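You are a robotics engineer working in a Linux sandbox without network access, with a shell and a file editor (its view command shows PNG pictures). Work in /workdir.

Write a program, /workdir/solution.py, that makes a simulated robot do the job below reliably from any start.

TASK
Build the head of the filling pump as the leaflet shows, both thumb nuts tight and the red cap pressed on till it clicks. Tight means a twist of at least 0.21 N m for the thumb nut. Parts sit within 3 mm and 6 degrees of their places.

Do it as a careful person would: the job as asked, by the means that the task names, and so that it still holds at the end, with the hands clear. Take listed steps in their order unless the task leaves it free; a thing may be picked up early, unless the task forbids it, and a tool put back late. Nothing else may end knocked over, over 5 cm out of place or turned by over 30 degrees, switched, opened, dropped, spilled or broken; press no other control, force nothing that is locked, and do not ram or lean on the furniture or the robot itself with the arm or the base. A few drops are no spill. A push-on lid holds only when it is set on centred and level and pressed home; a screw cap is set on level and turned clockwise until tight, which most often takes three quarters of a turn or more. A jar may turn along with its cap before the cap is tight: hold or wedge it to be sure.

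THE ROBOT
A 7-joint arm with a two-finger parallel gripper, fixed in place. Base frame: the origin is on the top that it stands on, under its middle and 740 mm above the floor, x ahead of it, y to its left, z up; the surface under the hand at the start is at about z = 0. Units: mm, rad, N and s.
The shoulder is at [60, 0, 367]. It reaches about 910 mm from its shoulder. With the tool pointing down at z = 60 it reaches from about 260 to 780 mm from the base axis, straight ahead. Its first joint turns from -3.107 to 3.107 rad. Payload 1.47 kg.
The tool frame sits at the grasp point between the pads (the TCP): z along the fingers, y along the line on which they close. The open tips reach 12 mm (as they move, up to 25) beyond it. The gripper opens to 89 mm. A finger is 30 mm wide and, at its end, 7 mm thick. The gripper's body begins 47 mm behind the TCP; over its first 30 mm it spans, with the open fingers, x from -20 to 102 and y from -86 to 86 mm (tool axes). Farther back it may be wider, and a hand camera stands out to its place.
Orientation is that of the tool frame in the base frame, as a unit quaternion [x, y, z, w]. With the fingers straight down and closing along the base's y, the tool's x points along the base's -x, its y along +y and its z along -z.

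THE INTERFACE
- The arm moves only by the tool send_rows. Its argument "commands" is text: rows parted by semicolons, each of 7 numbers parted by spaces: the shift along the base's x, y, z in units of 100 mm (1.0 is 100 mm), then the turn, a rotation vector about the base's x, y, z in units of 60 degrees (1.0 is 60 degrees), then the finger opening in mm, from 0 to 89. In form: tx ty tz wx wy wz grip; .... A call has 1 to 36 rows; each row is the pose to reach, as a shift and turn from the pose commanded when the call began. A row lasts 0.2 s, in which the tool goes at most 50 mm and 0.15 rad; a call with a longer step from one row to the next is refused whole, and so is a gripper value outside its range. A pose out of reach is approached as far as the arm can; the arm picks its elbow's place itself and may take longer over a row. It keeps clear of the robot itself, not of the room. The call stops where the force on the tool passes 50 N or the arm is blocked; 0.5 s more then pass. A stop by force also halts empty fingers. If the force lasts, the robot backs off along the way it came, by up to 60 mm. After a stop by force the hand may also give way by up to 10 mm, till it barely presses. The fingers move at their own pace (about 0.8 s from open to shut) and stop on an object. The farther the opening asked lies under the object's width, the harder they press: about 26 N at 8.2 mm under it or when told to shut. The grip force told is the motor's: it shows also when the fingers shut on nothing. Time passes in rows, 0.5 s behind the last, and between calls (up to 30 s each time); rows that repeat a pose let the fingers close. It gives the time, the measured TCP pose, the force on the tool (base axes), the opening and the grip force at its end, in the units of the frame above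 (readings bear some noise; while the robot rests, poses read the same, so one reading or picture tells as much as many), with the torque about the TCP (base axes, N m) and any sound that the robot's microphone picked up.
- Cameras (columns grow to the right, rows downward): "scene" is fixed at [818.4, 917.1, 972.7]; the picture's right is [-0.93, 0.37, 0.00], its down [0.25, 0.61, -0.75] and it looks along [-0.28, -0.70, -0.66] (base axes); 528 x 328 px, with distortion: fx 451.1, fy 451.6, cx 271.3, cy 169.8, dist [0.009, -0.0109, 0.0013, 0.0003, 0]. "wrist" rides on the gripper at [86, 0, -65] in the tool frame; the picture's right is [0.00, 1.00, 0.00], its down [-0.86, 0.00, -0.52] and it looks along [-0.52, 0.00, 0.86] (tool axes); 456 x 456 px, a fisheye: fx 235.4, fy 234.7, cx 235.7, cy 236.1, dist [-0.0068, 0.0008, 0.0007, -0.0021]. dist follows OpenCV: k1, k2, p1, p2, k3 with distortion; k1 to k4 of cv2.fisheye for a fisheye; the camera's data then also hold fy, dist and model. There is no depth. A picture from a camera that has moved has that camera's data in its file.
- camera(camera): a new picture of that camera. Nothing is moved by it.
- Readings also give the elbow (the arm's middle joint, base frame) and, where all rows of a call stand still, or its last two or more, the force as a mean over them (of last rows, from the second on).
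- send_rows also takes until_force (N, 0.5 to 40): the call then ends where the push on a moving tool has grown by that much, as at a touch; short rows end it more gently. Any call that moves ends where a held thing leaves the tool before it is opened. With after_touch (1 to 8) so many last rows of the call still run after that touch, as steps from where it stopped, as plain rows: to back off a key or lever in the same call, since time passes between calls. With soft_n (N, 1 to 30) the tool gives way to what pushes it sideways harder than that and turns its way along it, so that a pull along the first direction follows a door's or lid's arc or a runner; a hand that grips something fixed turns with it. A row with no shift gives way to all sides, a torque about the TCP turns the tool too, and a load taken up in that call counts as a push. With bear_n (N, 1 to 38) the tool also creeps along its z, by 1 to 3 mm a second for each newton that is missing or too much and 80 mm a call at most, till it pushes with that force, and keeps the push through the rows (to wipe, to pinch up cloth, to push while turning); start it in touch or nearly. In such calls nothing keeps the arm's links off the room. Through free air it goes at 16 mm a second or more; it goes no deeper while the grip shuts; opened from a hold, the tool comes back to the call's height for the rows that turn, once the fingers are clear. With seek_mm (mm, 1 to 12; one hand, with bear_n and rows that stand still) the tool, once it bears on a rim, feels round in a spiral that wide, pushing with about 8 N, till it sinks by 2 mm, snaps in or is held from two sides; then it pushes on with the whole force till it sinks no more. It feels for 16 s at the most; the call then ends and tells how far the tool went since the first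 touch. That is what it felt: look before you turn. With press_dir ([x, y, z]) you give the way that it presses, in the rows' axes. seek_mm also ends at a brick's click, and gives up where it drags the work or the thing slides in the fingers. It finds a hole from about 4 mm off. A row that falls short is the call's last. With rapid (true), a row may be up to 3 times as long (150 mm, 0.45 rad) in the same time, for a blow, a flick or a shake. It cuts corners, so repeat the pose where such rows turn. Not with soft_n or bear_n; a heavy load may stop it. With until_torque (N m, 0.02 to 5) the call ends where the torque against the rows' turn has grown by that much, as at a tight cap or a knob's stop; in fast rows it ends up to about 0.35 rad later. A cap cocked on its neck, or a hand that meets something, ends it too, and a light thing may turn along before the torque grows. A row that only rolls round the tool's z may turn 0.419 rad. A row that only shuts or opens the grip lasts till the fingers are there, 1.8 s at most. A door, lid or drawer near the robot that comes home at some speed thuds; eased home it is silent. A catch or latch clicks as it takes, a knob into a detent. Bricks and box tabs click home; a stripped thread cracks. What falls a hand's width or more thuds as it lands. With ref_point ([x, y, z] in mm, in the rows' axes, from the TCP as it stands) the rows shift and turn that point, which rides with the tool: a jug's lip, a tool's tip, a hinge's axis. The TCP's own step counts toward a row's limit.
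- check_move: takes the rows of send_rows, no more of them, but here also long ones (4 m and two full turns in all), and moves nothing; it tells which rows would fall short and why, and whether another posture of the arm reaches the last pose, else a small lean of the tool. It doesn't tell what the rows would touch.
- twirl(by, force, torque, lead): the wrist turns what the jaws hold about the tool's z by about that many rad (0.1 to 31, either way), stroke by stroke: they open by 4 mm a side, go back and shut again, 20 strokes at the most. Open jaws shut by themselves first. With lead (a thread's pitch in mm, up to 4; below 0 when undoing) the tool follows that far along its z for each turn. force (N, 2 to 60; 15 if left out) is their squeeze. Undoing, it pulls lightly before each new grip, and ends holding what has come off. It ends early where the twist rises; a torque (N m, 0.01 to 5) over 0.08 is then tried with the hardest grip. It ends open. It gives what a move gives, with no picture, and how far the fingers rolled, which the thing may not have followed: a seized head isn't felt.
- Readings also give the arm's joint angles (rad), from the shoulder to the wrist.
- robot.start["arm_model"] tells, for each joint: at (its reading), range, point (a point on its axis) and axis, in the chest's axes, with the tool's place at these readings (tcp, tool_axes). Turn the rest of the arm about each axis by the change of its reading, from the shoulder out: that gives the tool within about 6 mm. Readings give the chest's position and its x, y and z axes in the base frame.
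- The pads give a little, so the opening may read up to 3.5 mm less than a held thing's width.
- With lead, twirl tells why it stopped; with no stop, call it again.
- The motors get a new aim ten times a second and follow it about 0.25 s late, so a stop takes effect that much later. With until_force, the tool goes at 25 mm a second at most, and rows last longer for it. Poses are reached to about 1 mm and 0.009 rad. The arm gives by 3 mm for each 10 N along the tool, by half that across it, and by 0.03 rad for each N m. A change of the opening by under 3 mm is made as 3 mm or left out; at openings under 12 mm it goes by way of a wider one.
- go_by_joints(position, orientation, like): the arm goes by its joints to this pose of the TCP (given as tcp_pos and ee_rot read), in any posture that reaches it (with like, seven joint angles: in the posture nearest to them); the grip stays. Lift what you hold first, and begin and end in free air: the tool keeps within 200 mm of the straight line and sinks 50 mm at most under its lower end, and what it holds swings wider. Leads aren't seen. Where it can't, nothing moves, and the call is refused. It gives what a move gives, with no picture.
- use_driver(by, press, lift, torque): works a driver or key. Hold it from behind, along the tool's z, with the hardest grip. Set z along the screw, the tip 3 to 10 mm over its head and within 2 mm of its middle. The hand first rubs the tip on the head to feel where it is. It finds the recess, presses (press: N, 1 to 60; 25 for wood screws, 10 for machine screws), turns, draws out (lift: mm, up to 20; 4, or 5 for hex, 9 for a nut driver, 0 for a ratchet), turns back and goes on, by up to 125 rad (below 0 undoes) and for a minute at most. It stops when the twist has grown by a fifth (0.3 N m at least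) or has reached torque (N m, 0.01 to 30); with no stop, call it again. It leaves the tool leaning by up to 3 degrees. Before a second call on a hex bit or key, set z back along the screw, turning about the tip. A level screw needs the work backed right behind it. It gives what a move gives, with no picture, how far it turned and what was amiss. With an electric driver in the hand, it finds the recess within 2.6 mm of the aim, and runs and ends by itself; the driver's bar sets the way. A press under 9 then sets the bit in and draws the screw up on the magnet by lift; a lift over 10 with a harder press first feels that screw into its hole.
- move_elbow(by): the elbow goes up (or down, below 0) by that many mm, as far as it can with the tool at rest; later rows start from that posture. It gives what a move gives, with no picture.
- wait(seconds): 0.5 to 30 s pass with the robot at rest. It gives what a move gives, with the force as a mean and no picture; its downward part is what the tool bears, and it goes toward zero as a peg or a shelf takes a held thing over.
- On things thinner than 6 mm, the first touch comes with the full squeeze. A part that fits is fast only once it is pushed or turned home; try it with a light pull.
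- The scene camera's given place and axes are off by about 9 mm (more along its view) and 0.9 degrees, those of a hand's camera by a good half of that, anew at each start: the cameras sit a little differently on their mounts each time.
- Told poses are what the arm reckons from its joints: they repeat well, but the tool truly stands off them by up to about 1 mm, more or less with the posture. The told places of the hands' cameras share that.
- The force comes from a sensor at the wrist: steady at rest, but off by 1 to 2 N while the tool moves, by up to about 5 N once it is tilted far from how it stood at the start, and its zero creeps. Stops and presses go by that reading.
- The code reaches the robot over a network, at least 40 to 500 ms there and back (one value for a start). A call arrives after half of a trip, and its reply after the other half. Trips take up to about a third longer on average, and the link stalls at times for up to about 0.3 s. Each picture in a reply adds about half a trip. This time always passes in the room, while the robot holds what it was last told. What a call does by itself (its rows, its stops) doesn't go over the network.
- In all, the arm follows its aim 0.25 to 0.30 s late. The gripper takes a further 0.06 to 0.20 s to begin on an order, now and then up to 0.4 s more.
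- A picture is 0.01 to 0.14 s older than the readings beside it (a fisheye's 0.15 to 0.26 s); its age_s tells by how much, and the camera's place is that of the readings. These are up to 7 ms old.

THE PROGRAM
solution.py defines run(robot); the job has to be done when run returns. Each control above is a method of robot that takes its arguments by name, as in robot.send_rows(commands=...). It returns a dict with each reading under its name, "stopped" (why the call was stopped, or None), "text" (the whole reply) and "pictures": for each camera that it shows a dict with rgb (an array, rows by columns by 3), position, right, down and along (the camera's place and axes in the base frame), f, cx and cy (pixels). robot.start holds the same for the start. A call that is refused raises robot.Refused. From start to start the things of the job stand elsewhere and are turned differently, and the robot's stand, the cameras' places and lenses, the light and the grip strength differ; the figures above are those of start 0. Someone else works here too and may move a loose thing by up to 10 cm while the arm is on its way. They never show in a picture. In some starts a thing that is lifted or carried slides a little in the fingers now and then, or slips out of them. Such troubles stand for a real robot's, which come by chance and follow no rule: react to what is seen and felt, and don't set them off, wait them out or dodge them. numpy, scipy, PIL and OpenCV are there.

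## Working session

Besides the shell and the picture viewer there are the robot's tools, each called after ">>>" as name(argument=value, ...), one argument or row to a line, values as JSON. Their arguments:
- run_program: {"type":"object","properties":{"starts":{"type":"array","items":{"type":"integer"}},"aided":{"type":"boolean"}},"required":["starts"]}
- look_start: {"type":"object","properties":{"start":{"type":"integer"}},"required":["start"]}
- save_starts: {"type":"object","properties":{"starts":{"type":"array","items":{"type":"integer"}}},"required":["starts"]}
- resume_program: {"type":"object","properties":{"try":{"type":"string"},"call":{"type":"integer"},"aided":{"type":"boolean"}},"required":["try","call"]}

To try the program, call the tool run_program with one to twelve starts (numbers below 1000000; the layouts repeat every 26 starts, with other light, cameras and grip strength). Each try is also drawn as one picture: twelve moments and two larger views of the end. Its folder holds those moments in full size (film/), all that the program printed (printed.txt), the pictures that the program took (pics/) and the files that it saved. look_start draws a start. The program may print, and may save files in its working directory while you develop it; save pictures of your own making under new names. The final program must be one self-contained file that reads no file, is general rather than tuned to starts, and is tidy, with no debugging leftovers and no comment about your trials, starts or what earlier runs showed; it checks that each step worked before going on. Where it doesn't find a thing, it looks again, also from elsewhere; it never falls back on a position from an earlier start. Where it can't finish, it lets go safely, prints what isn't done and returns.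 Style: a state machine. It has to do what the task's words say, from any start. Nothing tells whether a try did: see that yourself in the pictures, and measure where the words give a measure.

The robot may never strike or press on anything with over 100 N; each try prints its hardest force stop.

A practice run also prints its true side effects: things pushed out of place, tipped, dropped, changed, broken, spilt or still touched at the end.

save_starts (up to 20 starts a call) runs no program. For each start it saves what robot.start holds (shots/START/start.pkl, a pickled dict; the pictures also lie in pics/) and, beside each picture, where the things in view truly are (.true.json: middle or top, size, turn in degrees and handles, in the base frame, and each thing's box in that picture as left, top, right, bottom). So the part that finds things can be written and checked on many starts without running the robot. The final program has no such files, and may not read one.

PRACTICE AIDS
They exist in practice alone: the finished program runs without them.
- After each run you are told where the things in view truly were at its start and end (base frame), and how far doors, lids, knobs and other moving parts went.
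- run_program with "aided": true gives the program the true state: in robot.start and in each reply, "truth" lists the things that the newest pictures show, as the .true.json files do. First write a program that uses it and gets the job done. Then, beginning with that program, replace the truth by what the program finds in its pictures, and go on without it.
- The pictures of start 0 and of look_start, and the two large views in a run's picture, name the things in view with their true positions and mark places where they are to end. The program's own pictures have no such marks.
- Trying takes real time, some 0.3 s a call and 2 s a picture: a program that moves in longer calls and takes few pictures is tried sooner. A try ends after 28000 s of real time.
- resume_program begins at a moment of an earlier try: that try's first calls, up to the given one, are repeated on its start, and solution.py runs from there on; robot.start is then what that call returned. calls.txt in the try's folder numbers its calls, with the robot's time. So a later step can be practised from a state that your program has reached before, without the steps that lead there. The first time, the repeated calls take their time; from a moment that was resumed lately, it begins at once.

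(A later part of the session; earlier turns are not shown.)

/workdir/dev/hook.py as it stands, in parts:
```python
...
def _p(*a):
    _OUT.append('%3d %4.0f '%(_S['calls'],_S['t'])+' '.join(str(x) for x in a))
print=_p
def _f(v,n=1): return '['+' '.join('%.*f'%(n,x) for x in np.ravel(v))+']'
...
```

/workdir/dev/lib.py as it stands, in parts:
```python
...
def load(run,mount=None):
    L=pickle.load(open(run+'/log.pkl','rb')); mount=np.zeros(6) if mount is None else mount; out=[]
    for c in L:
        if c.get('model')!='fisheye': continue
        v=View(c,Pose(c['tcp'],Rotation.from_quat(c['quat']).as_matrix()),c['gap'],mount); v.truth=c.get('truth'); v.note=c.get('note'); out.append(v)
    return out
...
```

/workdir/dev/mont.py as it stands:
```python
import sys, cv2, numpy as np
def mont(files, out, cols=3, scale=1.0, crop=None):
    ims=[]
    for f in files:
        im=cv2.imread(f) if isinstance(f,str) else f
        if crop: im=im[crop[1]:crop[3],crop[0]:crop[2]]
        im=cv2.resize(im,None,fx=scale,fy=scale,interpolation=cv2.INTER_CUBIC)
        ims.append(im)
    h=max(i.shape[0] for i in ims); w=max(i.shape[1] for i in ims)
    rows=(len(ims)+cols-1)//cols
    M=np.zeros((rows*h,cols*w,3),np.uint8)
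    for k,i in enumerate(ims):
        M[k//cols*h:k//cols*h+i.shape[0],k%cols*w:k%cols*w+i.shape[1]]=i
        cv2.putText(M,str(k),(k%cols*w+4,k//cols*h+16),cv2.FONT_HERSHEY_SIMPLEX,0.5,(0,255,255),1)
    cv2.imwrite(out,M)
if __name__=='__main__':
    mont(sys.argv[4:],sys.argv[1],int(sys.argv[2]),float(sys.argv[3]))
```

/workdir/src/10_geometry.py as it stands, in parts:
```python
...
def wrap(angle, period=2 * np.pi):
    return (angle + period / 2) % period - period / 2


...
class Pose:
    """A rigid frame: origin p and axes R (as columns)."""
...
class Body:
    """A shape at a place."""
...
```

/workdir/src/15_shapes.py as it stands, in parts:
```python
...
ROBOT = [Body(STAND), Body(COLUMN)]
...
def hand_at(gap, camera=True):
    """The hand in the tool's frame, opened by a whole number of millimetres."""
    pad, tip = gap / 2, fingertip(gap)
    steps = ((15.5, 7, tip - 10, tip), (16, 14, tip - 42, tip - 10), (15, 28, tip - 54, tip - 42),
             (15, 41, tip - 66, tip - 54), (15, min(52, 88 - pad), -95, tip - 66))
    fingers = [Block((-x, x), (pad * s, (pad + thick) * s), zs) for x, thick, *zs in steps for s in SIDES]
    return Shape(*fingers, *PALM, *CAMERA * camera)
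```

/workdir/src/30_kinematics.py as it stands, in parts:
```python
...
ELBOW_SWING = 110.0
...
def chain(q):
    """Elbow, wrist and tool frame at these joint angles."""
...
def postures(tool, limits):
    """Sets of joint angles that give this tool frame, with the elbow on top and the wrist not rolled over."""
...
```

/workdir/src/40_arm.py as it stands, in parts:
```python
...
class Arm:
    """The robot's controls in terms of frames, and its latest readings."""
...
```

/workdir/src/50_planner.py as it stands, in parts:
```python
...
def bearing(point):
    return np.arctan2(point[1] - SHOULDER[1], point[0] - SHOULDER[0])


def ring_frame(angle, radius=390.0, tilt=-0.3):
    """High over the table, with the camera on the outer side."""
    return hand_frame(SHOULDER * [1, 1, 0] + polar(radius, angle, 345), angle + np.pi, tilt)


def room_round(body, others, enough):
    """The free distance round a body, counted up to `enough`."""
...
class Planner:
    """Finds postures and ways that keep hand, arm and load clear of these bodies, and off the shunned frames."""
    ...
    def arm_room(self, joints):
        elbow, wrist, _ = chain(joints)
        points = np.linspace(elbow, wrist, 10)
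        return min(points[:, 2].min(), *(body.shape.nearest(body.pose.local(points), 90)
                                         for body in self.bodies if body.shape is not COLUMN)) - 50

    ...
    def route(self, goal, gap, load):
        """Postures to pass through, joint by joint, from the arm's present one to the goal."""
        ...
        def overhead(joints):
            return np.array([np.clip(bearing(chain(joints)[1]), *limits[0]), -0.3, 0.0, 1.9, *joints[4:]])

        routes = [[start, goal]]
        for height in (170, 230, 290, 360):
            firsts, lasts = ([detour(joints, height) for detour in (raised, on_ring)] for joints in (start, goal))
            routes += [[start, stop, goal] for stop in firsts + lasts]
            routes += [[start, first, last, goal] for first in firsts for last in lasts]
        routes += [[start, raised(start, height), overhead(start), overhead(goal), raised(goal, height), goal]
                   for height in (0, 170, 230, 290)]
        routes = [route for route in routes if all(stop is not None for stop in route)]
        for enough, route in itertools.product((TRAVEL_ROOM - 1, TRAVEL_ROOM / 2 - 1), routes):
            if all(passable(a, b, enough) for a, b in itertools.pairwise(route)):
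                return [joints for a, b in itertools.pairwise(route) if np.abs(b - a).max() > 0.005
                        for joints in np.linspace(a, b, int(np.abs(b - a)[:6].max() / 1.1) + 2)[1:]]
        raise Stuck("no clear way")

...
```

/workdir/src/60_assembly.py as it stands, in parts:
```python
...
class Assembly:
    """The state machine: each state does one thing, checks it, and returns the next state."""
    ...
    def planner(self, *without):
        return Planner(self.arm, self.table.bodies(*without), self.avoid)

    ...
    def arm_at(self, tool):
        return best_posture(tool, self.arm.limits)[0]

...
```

>>> save_starts(
  starts=[180,181,182,183,184,185,186,187,188,189,190,191,192,193,194,195,196,197,198,199],
)

```text
shots/180: start.pkl, pics/000_scene.true.json, pics/000_wrist.true.json
shots/181: start.pkl, pics/000_scene.true.json, pics/000_wrist.true.json
shots/182: start.pkl, pics/000_scene.true.json, pics/000_wrist.true.json
shots/183: start.pkl, pics/000_scene.true.json, pics/000_wrist.true.json
shots/184: start.pkl, pics/000_scene.true.json, pics/000_wrist.true.json
shots/185: start.pkl, pics/000_scene.true.json, pics/000_wrist.true.json
shots/186: start.pkl, pics/000_scene.true.json, pics/000_wrist.true.json
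shots/187: start.pkl, pics/000_scene.true.json, pics/000_wrist.true.json
shots/188: start.pkl, pics/000_scene.true.json, pics/000_wrist.true.json
shots/189: start.pkl, pics/000_scene.true.json, pics/000_wrist.true.json
shots/190: start.pkl, pics/000_scene.true.json, pics/000_wrist.true.json
shots/191: start.pkl, pics/000_scene.true.json, pics/000_wrist.true.json
shots/192: start.pkl, pics/000_scene.true.json, pics/000_wrist.true.json
shots/193: start.pkl, pics/000_scene.true.json, pics/000_wrist.true.json
shots/194: start.pkl, pics/000_scene.true.json, pics/000_wrist.true.json
shots/195: start.pkl, pics/000_scene.true.json, pics/000_wrist.true.json
shots/196: start.pkl, pics/000_scene.true.json, pics/000_wrist.true.json
shots/197: start.pkl, pics/000_scene.true.json, pics/000_wrist.true.json
shots/198: start.pkl, pics/000_scene.true.json, pics/000_wrist.true.json
shots/199: start.pkl, pics/000_scene.true.json, pics/000_wrist.true.json
```

```bash
cd /workdir && cat > dev/t121.py <<'E'
from lib import *
import os
class Rb:
    class Refused(Exception): pass
def mk(s):
    r=Rb(); r.start=pickle.load(open(f'shots/{s}/start.pkl','rb')); return Assembly(r)
S=sorted(int(x) for x in os.listdir('shots'))
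def prof(a,Q):
    P=a.planner(); qs=[q for x,y in itertools.pairwise(Q) for q in np.linspace(x,y,14)]
    H=[Body(hand_at(89),chain(q)[2]) for q in qs]
    return 'low %.0f hand %.0f arm %.0f'%(min(map(lowest,H)),min(room_round(h,ROBOT,99.0) for h in H),min(Planner(a.arm,ROBOT).arm_room(q) for q in qs))
for s in S:
    a=mk(s); side=-1 if bearing(a.arm.tool.p)>0 else 1
    g=a.arm_at(ring_frame(side*np.radians(-80),tilt=-0.3)); q=a.arm.joints
    try: R=a.planner().route(g,89,None)
    except Stuck: R=None
    if R is None or len(R)>2: print(s,a.arm.tool.p,q,'direct:',prof(a,[q,g]),'|',R and (len(R),prof(a,[q]+R)),flush=True)
print(a.arm.limits)
E
OMP_NUM_THREADS=1 timeout 500 python dev/t121.py
```

```text
4 [385.7  -5.3 436. ] [ 1.3  -0.95 -0.79  2.16 -0.62  1.73 -2.48] direct: low 329 hand 99 arm -2 | (4, 'low 329 hand 99 arm 24')
9 [461.6 -31.9 337.9] [ 1.44  1.07 -2.    2.17  0.93  1.61  2.3 ] direct: low 125 hand 99 arm 40 | None
17 [450.7 -12.3 346.7] [ 1.36 -0.78 -1.09  2.22 -0.68  1.4  -2.58] direct: low 329 hand 99 arm 9 | (4, 'low 329 hand 99 arm 25')
20 [367.9 -37.9 395.2] [ 1.2  -1.07 -0.81  2.31 -0.69  1.7  -2.52] direct: low 329 hand 99 arm -10 | (4, 'low 329 hand 99 arm 25')
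163 [493.6  -5.  327.5] [-1.58  0.74  1.86  2.12 -0.73  1.35 -2.57] direct: low 162 hand 99 arm 40 | None
172 [391.  -22.5 346.6] [ 0.87 -0.71 -0.76  2.42 -0.48  1.31 -2.76] direct: low 329 hand 99 arm 10 | (4, 'low 329 hand 99 arm 24')
204 [367.4 -51.9 379.3] [ 1.15 -1.08 -0.84  2.35 -0.72  1.66 -2.56] direct: low 329 hand 99 arm -12 | (4, 'low 329 hand 99 arm 24')
[[-3.05  3.05]
 [-2.02  2.06]
 [-3.05  3.05]
 [-0.05  3.16]
 [-3.05  3.05]
 [-1.66  3.11]
 [-3.05  3.05]]
```

```bash
cd /workdir && python - <<'E'
def sub(f,a,b):
    s=open(f).read(); assert s.count(a)==1,(f,a); open(f,'w').write(s.replace(a,b))
sub('src/50_planner.py','''                   for height in (0, 170, 230, 290)]
''','''                   for height in (0, 170, 230, 290)]
        upright = np.array([start[0], 0.0, start[2], 1.8, *start[4:]])
        routes += [[start, upright, goal], [start, upright, overhead(start), overhead(goal), goal]]
''')
E
cat > dev/t122.py <<'E'
from lib import *
import os
class Rb:
    class Refused(Exception): pass
def mk(s):
    r=Rb(); r.start=pickle.load(open(f'shots/{s}/start.pkl','rb')); return Assembly(r)
def prof(a,Q):
    P=a.planner(); qs=[q for x,y in itertools.pairwise(Q) for q in np.linspace(x,y,14)]
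    H=[Body(hand_at(89),chain(q)[2]) for q in qs]
    return 'low %.0f hand %.0f arm %.0f'%(min(map(lowest,H)),min(room_round(h,ROBOT,99.0) for h in H),min(Planner(a.arm,ROBOT).arm_room(q) for q in qs))
def test(a,name,show=False):
    side=-1 if bearing(a.arm.tool.p)>0 else 1
    g=a.arm_at(ring_frame(side*np.radians(-80),tilt=-0.3)); q=a.arm.joints
    try: R=a.planner().route(g,89,None)
    except Stuck: R=None
    if R is None or show: print(name,a.arm.tool.p,q,'direct:',prof(a,[q,g]),'|',R and (len(R),prof(a,[q]+R),np.array(R)),flush=True)
    return R is not None
for s in (9,163): test(mk(s),s,True)
rng=np.random.default_rng(int(sys.argv[1])); a=mk(0); n=ok=0; t0=time.time()
while time.time()-t0<60:
    p=np.array([rng.uniform(330,500),rng.uniform(-150,150),rng.uniform(325,440)])
    tool=Pose(p,np.diag([-1,1,-1.])); ELBOW_SWING=300; Q=postures(tool,a.arm.limits); ELBOW_SWING=110
    F=Q.copy(); F[:,0]=wrap(F[:,0]+np.pi); F[:,1]*=-1; F[:,2]=wrap(F[:,2]+np.pi); Q=np.concatenate([Q,F])
    Q=Q[(np.abs(Q[:,6])<2.9)&(np.abs(Q[:,6])>2.0)&(np.abs(Q[:,0])<2.2)&(np.abs(Q[:,2])<2.4)]
    if not len(Q): continue
    a.arm.joints=Q[rng.integers(len(Q))]; a.arm.tool=tool
    if Planner(a.arm,ROBOT).arm_room(a.arm.joints)<0: continue
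    n+=1; ok+=test(a,'r')
print(ok,n)
E
(OMP_NUM_THREADS=1 timeout 200 python dev/t122.py 1 > /tmp/a1 & OMP_NUM_THREADS=1 timeout 200 python dev/t122.py 2 > /tmp/a2; wait); cat /tmp/a1; tail -n +9 /tmp/a2 | grep -v "^ "
```

```text
9 [461.6 -31.9 337.9] [ 1.44  1.07 -2.    2.17  0.93  1.61  2.3 ] direct: low 125 hand 99 arm 40 | (4, 'low 320 hand 99 arm 37', array([[ 1.44,  0.  , -2.  ,  1.8 ,  0.93,  1.61,  2.3 ],
       [ 0.5 , -0.17, -1.34,  2.05,  0.61,  1.33,  1.54],
       [-0.44, -0.33, -0.68,  2.3 ,  0.3 ,  1.06,  0.77],
       [-1.38, -0.5 , -0.02,  2.56, -0.01,  0.79,  0.01]]))
163 [493.6  -5.  327.5] [-1.58  0.74  1.86  2.12 -0.73  1.35 -2.57] direct: low 162 hand 99 arm 40 | (3, 'low 315 hand 99 arm 40', array([[-1.58,  0.  ,  1.86,  1.8 , -0.73,  1.35, -2.57],
       [-1.48, -0.25,  0.92,  2.18, -0.37,  1.07, -1.28],
       [-1.38, -0.5 , -0.02,  2.56, -0.01,  0.79,  0.01]]))
308 308
```

```bash
cd /workdir && cat dev/build.py && cat > dev/short.py <<'E'
Assembly.choose=lambda self: None
_sw=Arm.swing
def _sw2(self,j):
    r=_sw(self,j); _p('   swing',_f(j,2),_f(self.joints,2),_f(self.tool.p,0)); return r
Arm.swing=_sw2
E
python dev/build.py dev dev/short.py
```

```text
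import glob,sys,re
s='\n\n'.join(open(f).read() for f in sorted(glob.glob('src/*.py')))
s=s.replace('Rotation\n\n\n\n','Rotation\n\n')
if 'dev' in sys.argv:
    body=s[s.index('    # The states'):]
    states=[n for n in re.findall(r'    def (\w+)\(self\):',body)]
    s+='\n_STATES=%r\n'%states+open('dev/hook.py').read()
    for a in sys.argv[2:]: s+=open(a).read()
open('solution.py','w').write(s)
compile(s,'solution.py','exec'); print(len(s.splitlines()),'lines')
2129 lines
```

>>> run_program(
  starts=[9,163,204,20],
)

```text
start 9: the program ran to its end; ended at 34 s after 23 calls; force stops 0; side effects: none; picture: runs/040_start9/film.png
truly, at the start (base frame, mm): roller pin middle [422.0, 223.0, 26.0], turned -73.0 degrees; pump roller middle [214.0, 149.0, 11.0], turned 95.0 degrees; roller pin middle [434.0, 184.0, 26.0], turned -73.0 degrees; pump roller middle [520.0, -121.0, 11.0], turned -90.0 degrees; roller pin middle [445.0, 146.0, 26.0], turned -73.0 degrees; pump roller middle [344.0, 131.0, 11.0], turned -63.0 degrees; rotor star middle [512.0, 364.0, 9.0], turned -27.0 degrees; curved track middle [187.0, -265.0, 29.0], turned -78.0 degrees; tube guide middle [186.0, 426.0, 21.0], turned 170.0 degrees; pump cover middle [416.0, -349.0, 10.0], turned -68.0 degrees; thumb nut middle [244.0, -44.0, 8.0], turned -106.0 degrees; thumb nut middle [270.0, -357.0, 8.0], turned -97.0 degrees; shaft cap middle [552.0, -377.0, 10.0], turned 152.0 degrees; leaflet middle [647.0, -66.0, 133.0], turned -90.0 degrees; pin block middle [434.0, 184.0, 8.0], turned -73.0 degrees
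truly, at the end (base frame, mm): roller pin middle [422.0, 223.0, 26.0], turned -73.0 degrees; pump roller middle [214.0, 149.0, 11.0], turned 95.0 degrees; roller pin middle [434.0, 184.0, 26.0], turned -73.0 degrees; pump roller middle [520.0, -121.0, 11.0], turned -90.0 degrees; roller pin middle [445.0, 146.0, 26.0], turned -73.0 degrees; pump roller middle [344.0, 131.0, 11.0], turned -63.0 degrees; rotor star middle [512.0, 364.0, 9.0], turned -27.0 degrees; curved track middle [187.0, -265.0, 29.0], turned -78.0 degrees; tube guide middle [186.0, 426.0, 21.0], turned 170.0 degrees; pump cover middle [416.0, -349.0, 10.0], turned -68.0 degrees; thumb nut middle [244.0, -44.0, 8.0], turned -106.0 degrees; thumb nut middle [270.0, -357.0, 8.0], turned -97.0 degrees; shaft cap middle [552.0, -377.0, 10.0], turned 152.0 degrees; leaflet middle [647.0, -66.0, 133.0], turned -90.0 degrees; pin block middle [434.0, 184.0, 8.0], turned -73.0 degrees
 23   34 Not done, still to be fitted: roller pin, roller pin, roller pin, roller, roller, roller, rotor star, curved track, tube guide, cover, thumb nut, thumb nut, red cap | real 90 cpu 31 | setbacks 0

start 163: the program ran to its end; ended at 31 s after 21 calls; force stops 0; side effects: none; picture: runs/040_start163/film.png
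truly, at the start (base frame, mm): roller pin middle [380.0, 398.0, 26.0], turned -83.0 degrees; pump roller middle [478.0, 278.0, 11.0], turned 84.0 degrees; roller pin middle [385.0, 358.0, 26.0], turned -83.0 degrees; pump roller middle [522.0, 467.0, 11.0], turned -67.0 degrees; roller pin middle [390.0, 318.0, 26.0], turned -83.0 degrees; pump roller middle [484.0, 172.0, 11.0], turned -37.0 degrees; rotor star middle [483.0, 362.0, 9.0], turned -34.0 degrees; curved track middle [327.0, -77.0, 29.0], turned -99.0 degrees; tube guide middle [308.0, 653.0, 21.0], turned -50.0 degrees; pump cover middle [550.0, -189.0, 10.0], turned -76.0 degrees; thumb nut middle [221.0, 183.0, 8.0], turned -165.0 degrees; thumb nut middle [464.0, 65.0, 8.0], turned -85.0 degrees; shaft cap middle [428.0, -261.0, 10.0], turned 98.0 degrees; leaflet middle [654.0, 156.0, 133.0], turned -88.0 degrees
truly, at the end (base frame, mm): roller pin middle [380.0, 398.0, 26.0], turned -83.0 degrees; pump roller middle [478.0, 278.0, 11.0], turned 84.0 degrees; roller pin middle [385.0, 358.0, 26.0], turned -83.0 degrees; pump roller middle [522.0, 467.0, 11.0], turned -67.0 degrees; roller pin middle [390.0, 318.0, 26.0], turned -83.0 degrees; pump roller middle [484.0, 172.0, 11.0], turned -37.0 degrees; rotor star middle [483.0, 362.0, 9.0], turned -34.0 degrees; curved track middle [327.0, -77.0, 29.0], turned -99.0 degrees; tube guide middle [308.0, 653.0, 21.0], turned -50.0 degrees; pump cover middle [550.0, -189.0, 10.0], turned -76.0 degrees; thumb nut middle [221.0, 183.0, 8.0], turned -165.0 degrees; shaft cap middle [428.0, -261.0, 10.0], turned 98.0 degrees; pin block middle [385.0, 358.0, 8.0], turned -83.0 degrees; leaflet middle [654.0, 156.0, 133.0], turned -88.0 degrees
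 21   31 Not done, still to be fitted: roller pin, roller pin, roller pin, roller, roller, roller, rotor star, curved track, tube guide, cover, thumb nut, thumb nut, red cap | real 76 cpu 28 | setbacks 0

start 204: the program ran to its end; ended at 37 s after 25 calls; force stops 0; side effects: none; picture: runs/040_start204/film.png
truly, at the start (base frame, mm): roller pin middle [740.0, 139.0, 26.0], turned -135.0 degrees; pump roller middle [756.0, 71.0, 11.0], turned -158.0 degrees; roller pin middle [712.0, 111.0, 26.0], turned -135.0 degrees; pump roller middle [667.0, -4.0, 11.0], turned -62.0 degrees; roller pin middle [684.0, 83.0, 26.0], turned -135.0 degrees; pump roller middle [651.0, 298.0, 11.0], turned -111.0 degrees; rotor star middle [696.0, 215.0, 9.0], turned 70.0 degrees; curved track middle [308.0, -28.0, 29.0], turned -124.0 degrees; tube guide middle [613.0, 174.0, 21.0], turned 159.0 degrees; pump cover middle [414.0, -192.0, 10.0], turned -120.0 degrees; thumb nut middle [305.0, -428.0, 8.0], turned -18.0 degrees; thumb nut middle [274.0, -275.0, 8.0], turned 120.0 degrees; shaft cap middle [461.0, -325.0, 10.0], turned -66.0 degrees
truly, at the end (base frame, mm): roller pin middle [740.0, 139.0, 26.0], turned -135.0 degrees; pump roller middle [756.0, 71.0, 11.0], turned -158.0 degrees; roller pin middle [712.0, 111.0, 26.0], turned -135.0 degrees; pump roller middle [667.0, -4.0, 11.0], turned -62.0 degrees; roller pin middle [684.0, 83.0, 26.0], turned -135.0 degrees; pump roller middle [651.0, 298.0, 11.0], turned -111.0 degrees; rotor star middle [696.0, 215.0, 9.0], turned 70.0 degrees; curved track middle [308.0, -28.0, 29.0], turned -124.0 degrees; tube guide middle [613.0, 174.0, 21.0], turned 159.0 degrees; pump cover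 middle [414.0, -192.0, 10.0], turned -120.0 degrees; thumb nut middle [305.0, -428.0, 8.0], turned -18.0 degrees; thumb nut middle [274.0, -275.0, 8.0], turned 120.0 degrees; shaft cap middle [461.0, -325.0, 10.0], turned -66.0 degrees; leaflet middle [730.0, -190.0, 133.0], turned -137.0 degrees; pin block middle [712.0, 111.0, 8.0], turned -135.0 degrees
 25   37 Not done, still to be fitted: roller pin, roller pin, roller pin, roller, roller, roller, rotor star, curved track, tube guide, cover, thumb nut, thumb nut, red cap | real 93 cpu 30 | setbacks 0

start 20: the program ran to its end; ended at 37 s after 23 calls; force stops 0; side effects: none; picture: runs/040_start20/film.png
truly, at the start (base frame, mm): roller pin middle [311.0, 304.0, 26.0], turned -83.0 degrees; pump roller middle [507.0, 247.0, 11.0], turned 44.0 degrees; roller pin middle [316.0, 264.0, 26.0], turned -83.0 degrees; pump roller middle [390.0, 432.0, 11.0], turned -107.0 degrees; roller pin middle [321.0, 224.0, 26.0], turned -83.0 degrees; pump roller middle [245.0, 360.0, 11.0], turned -50.0 degrees; rotor star middle [321.0, 532.0, 9.0], turned -62.0 degrees; curved track middle [242.0, -129.0, 29.0], turned -76.0 degrees; tube guide middle [424.0, 180.0, 21.0], turned -152.0 degrees; pump cover middle [425.0, -198.0, 10.0], turned 75.0 degrees; thumb nut middle [385.0, -420.0, 8.0], turned -85.0 degrees; thumb nut middle [541.0, -347.0, 8.0], turned 25.0 degrees; shaft cap middle [462.0, -338.0, 10.0], turned 11.0 degrees; leaflet middle [644.0, 50.0, 133.0], turned -90.0 degrees
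truly, at the end (base frame, mm): roller pin middle [311.0, 304.0, 26.0], turned -83.0 degrees; pump roller middle [507.0, 247.0, 11.0], turned 44.0 degrees; roller pin middle [316.0, 264.0, 26.0], turned -83.0 degrees; pump roller middle [390.0, 432.0, 11.0], turned -107.0 degrees; roller pin middle [321.0, 224.0, 26.0], turned -83.0 degrees; pump roller middle [245.0, 360.0, 11.0], turned -50.0 degrees; rotor star middle [321.0, 532.0, 9.0], turned -62.0 degrees; curved track middle [242.0, -129.0, 29.0], turned -76.0 degrees; tube guide middle [424.0, 180.0, 21.0], turned -152.0 degrees; pump cover middle [425.0, -198.0, 10.0], turned 75.0 degrees; thumb nut middle [385.0, -420.0, 8.0], turned -85.0 degrees; thumb nut middle [541.0, -347.0, 8.0], turned 25.0 degrees; shaft cap middle [462.0, -338.0, 10.0], turned 11.0 degrees; leaflet middle [644.0, 50.0, 133.0], turned -90.0 degrees; pin block middle [316.0, 264.0, 8.0], turned -83.0 degrees
 23   37 Not done, still to be fitted: roller pin, roller pin, roller pin, roller, roller, roller, rotor star, curved track, tube guide, cover, thumb nut, thumb nut, red cap | real 92 cpu 30 | setbacks 0
```

```bash
cd /workdir && for s in 9 163 204 20; do grep -E "swing|REFUSED|housing|Setback" runs/040_start$s/trace.txt | cut -c1-150 | awk 'NR<=5 || /housing|REFUSED|Setback/'; done; python dev/build.py && python dev/lint.py; cp -r src old/src_041; cp solution.py old/solution_041.py; grep -nE "#|\"\"\"" solution.py | grep -iE "start [0-9]|trial|run [0-9]|debug|earlier run|TODO|truth" ; grep -nE "open\(|pickle|truth|import " solution.py
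```

```text
  1    3    swing [1.44 0.00 -2.00 1.80 0.93 1.61 2.30] [1.36 -0.01 -1.91 1.80 0.92 1.60 2.30] [536 -61 497]
  2    4    swing [0.50 -0.17 -1.34 2.05 0.61 1.33 1.54] [0.46 -0.13 -1.31 2.05 0.64 1.35 1.51] [440 -230 385]
  3    6    swing [-0.44 -0.33 -0.68 2.30 0.30 1.06 0.77] [-0.44 -0.34 -0.68 2.31 0.30 1.06 0.76] [298 -332 353]
  4    8    swing [-1.38 -0.50 -0.02 2.56 -0.01 0.79 0.01] [-1.36 -0.50 -0.04 2.56 -0.02 0.79 0.02] [128 -384 345]
  6   10    swing [-0.68 -0.50 -0.02 2.56 -0.01 0.79 0.01] [-0.67 -0.50 -0.02 2.55 -0.02 0.79 0.02] [359 -250 345]
 23   34    housing [353.71 -50.53 0.00] -90.03 mount [-3.05 -2.55 -0.50] [-8.7 1.4 -11.0]
  1    2    swing [-1.58 0.00 1.86 1.80 -0.73 1.35 -2.57] [-1.49 0.00 1.76 1.80 -0.73 1.35 -2.58] [573 -9 466]
  2    4    swing [-1.48 -0.25 0.92 2.18 -0.37 1.07 -1.28] [-1.40 -0.23 0.85 2.18 -0.40 1.07 -1.26] [395 -296 365]
  3    6    swing [-1.38 -0.50 -0.02 2.56 -0.01 0.79 0.01] [-1.36 -0.50 -0.04 2.55 -0.03 0.79 0.03] [128 -384 345]
  5    8    swing [-0.68 -0.50 -0.02 2.56 -0.01 0.79 0.01] [-0.67 -0.50 -0.02 2.55 -0.02 0.79 0.02] [359 -250 345]
  7   10    swing [0.02 -0.50 -0.02 2.56 -0.01 0.79 0.01] [0.01 -0.50 -0.01 2.56 -0.01 0.79 0.00] [450 0 345]
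 21   31    housing [356.03 148.96 0.00] -90.06 mount [-3.47 -1.55 5.63] [1.2 -3.1 -6.2]
  1    3    swing [0.84 -0.47 -0.86 2.23 -0.37 1.26 -2.99] [0.83 -0.46 -0.86 2.22 -0.36 1.26 -3.00] [445 -65 360]
  2    5    swing [0.10 -0.48 -0.58 2.34 -0.25 1.10 -1.99] [0.10 -0.48 -0.58 2.34 -0.25 1.10 -1.99] [391 -202 368]
  3    7    swing [-0.64 -0.49 -0.30 2.45 -0.13 0.94 -0.99] [-0.63 -0.49 -0.31 2.45 -0.13 0.94 -0.99] [284 -318 364]
  4    9    swing [-1.38 -0.50 -0.02 2.56 -0.01 0.79 0.01] [-1.36 -0.50 -0.04 2.56 -0.02 0.79 0.02] [128 -384 345]
  6   10    swing [-0.68 -0.50 -0.02 2.56 -0.01 0.79 0.01] [-0.67 -0.50 -0.02 2.56 -0.03 0.79 0.03] [359 -250 345]
 25   37    housing [498.41 -2.75 0.00] -135.14 mount [-1.67 0.21 10.06] [-2.5 6.5 1.1]
  1    3    swing [0.86 -0.46 -0.84 2.23 -0.35 1.25 -2.95] [0.85 -0.45 -0.84 2.23 -0.34 1.25 -2.96] [447 -48 360]
  2    5    swing [0.11 -0.47 -0.57 2.34 -0.24 1.10 -1.97] [0.11 -0.47 -0.56 2.34 -0.24 1.10 -1.97] [397 -192 366]
  3    7    swing [-0.63 -0.49 -0.29 2.45 -0.13 0.94 -0.98] [-0.63 -0.49 -0.29 2.45 -0.13 0.94 -0.97] [289 -315 362]
  4    9    swing [-1.38 -0.50 -0.02 2.56 -0.01 0.79 0.01] [-1.36 -0.50 -0.04 2.56 -0.02 0.79 0.02] [127 -384 345]
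  6   11    swing [-0.68 -0.50 -0.02 2.56 -0.01 0.79 0.01] [-0.67 -0.50 -0.02 2.55 -0.03 0.79 0.02] [359 -250 345]
 23   37    housing [355.15 50.67 0.00] -90.09 mount [0.97 -4.76 -2.61] [-11.3 5.2 1.3]
2018 lines
undefined names ['np']
undefined attrs ['start', 'COARSE', '_replace']
unused []
long []
1:import collections
2:import contextlib
3:import functools
4:import itertools
6:import cv2
7:import numpy as np
8:from scipy import ndimage, optimize
9:from scipy.spatial.transform import Rotation
```

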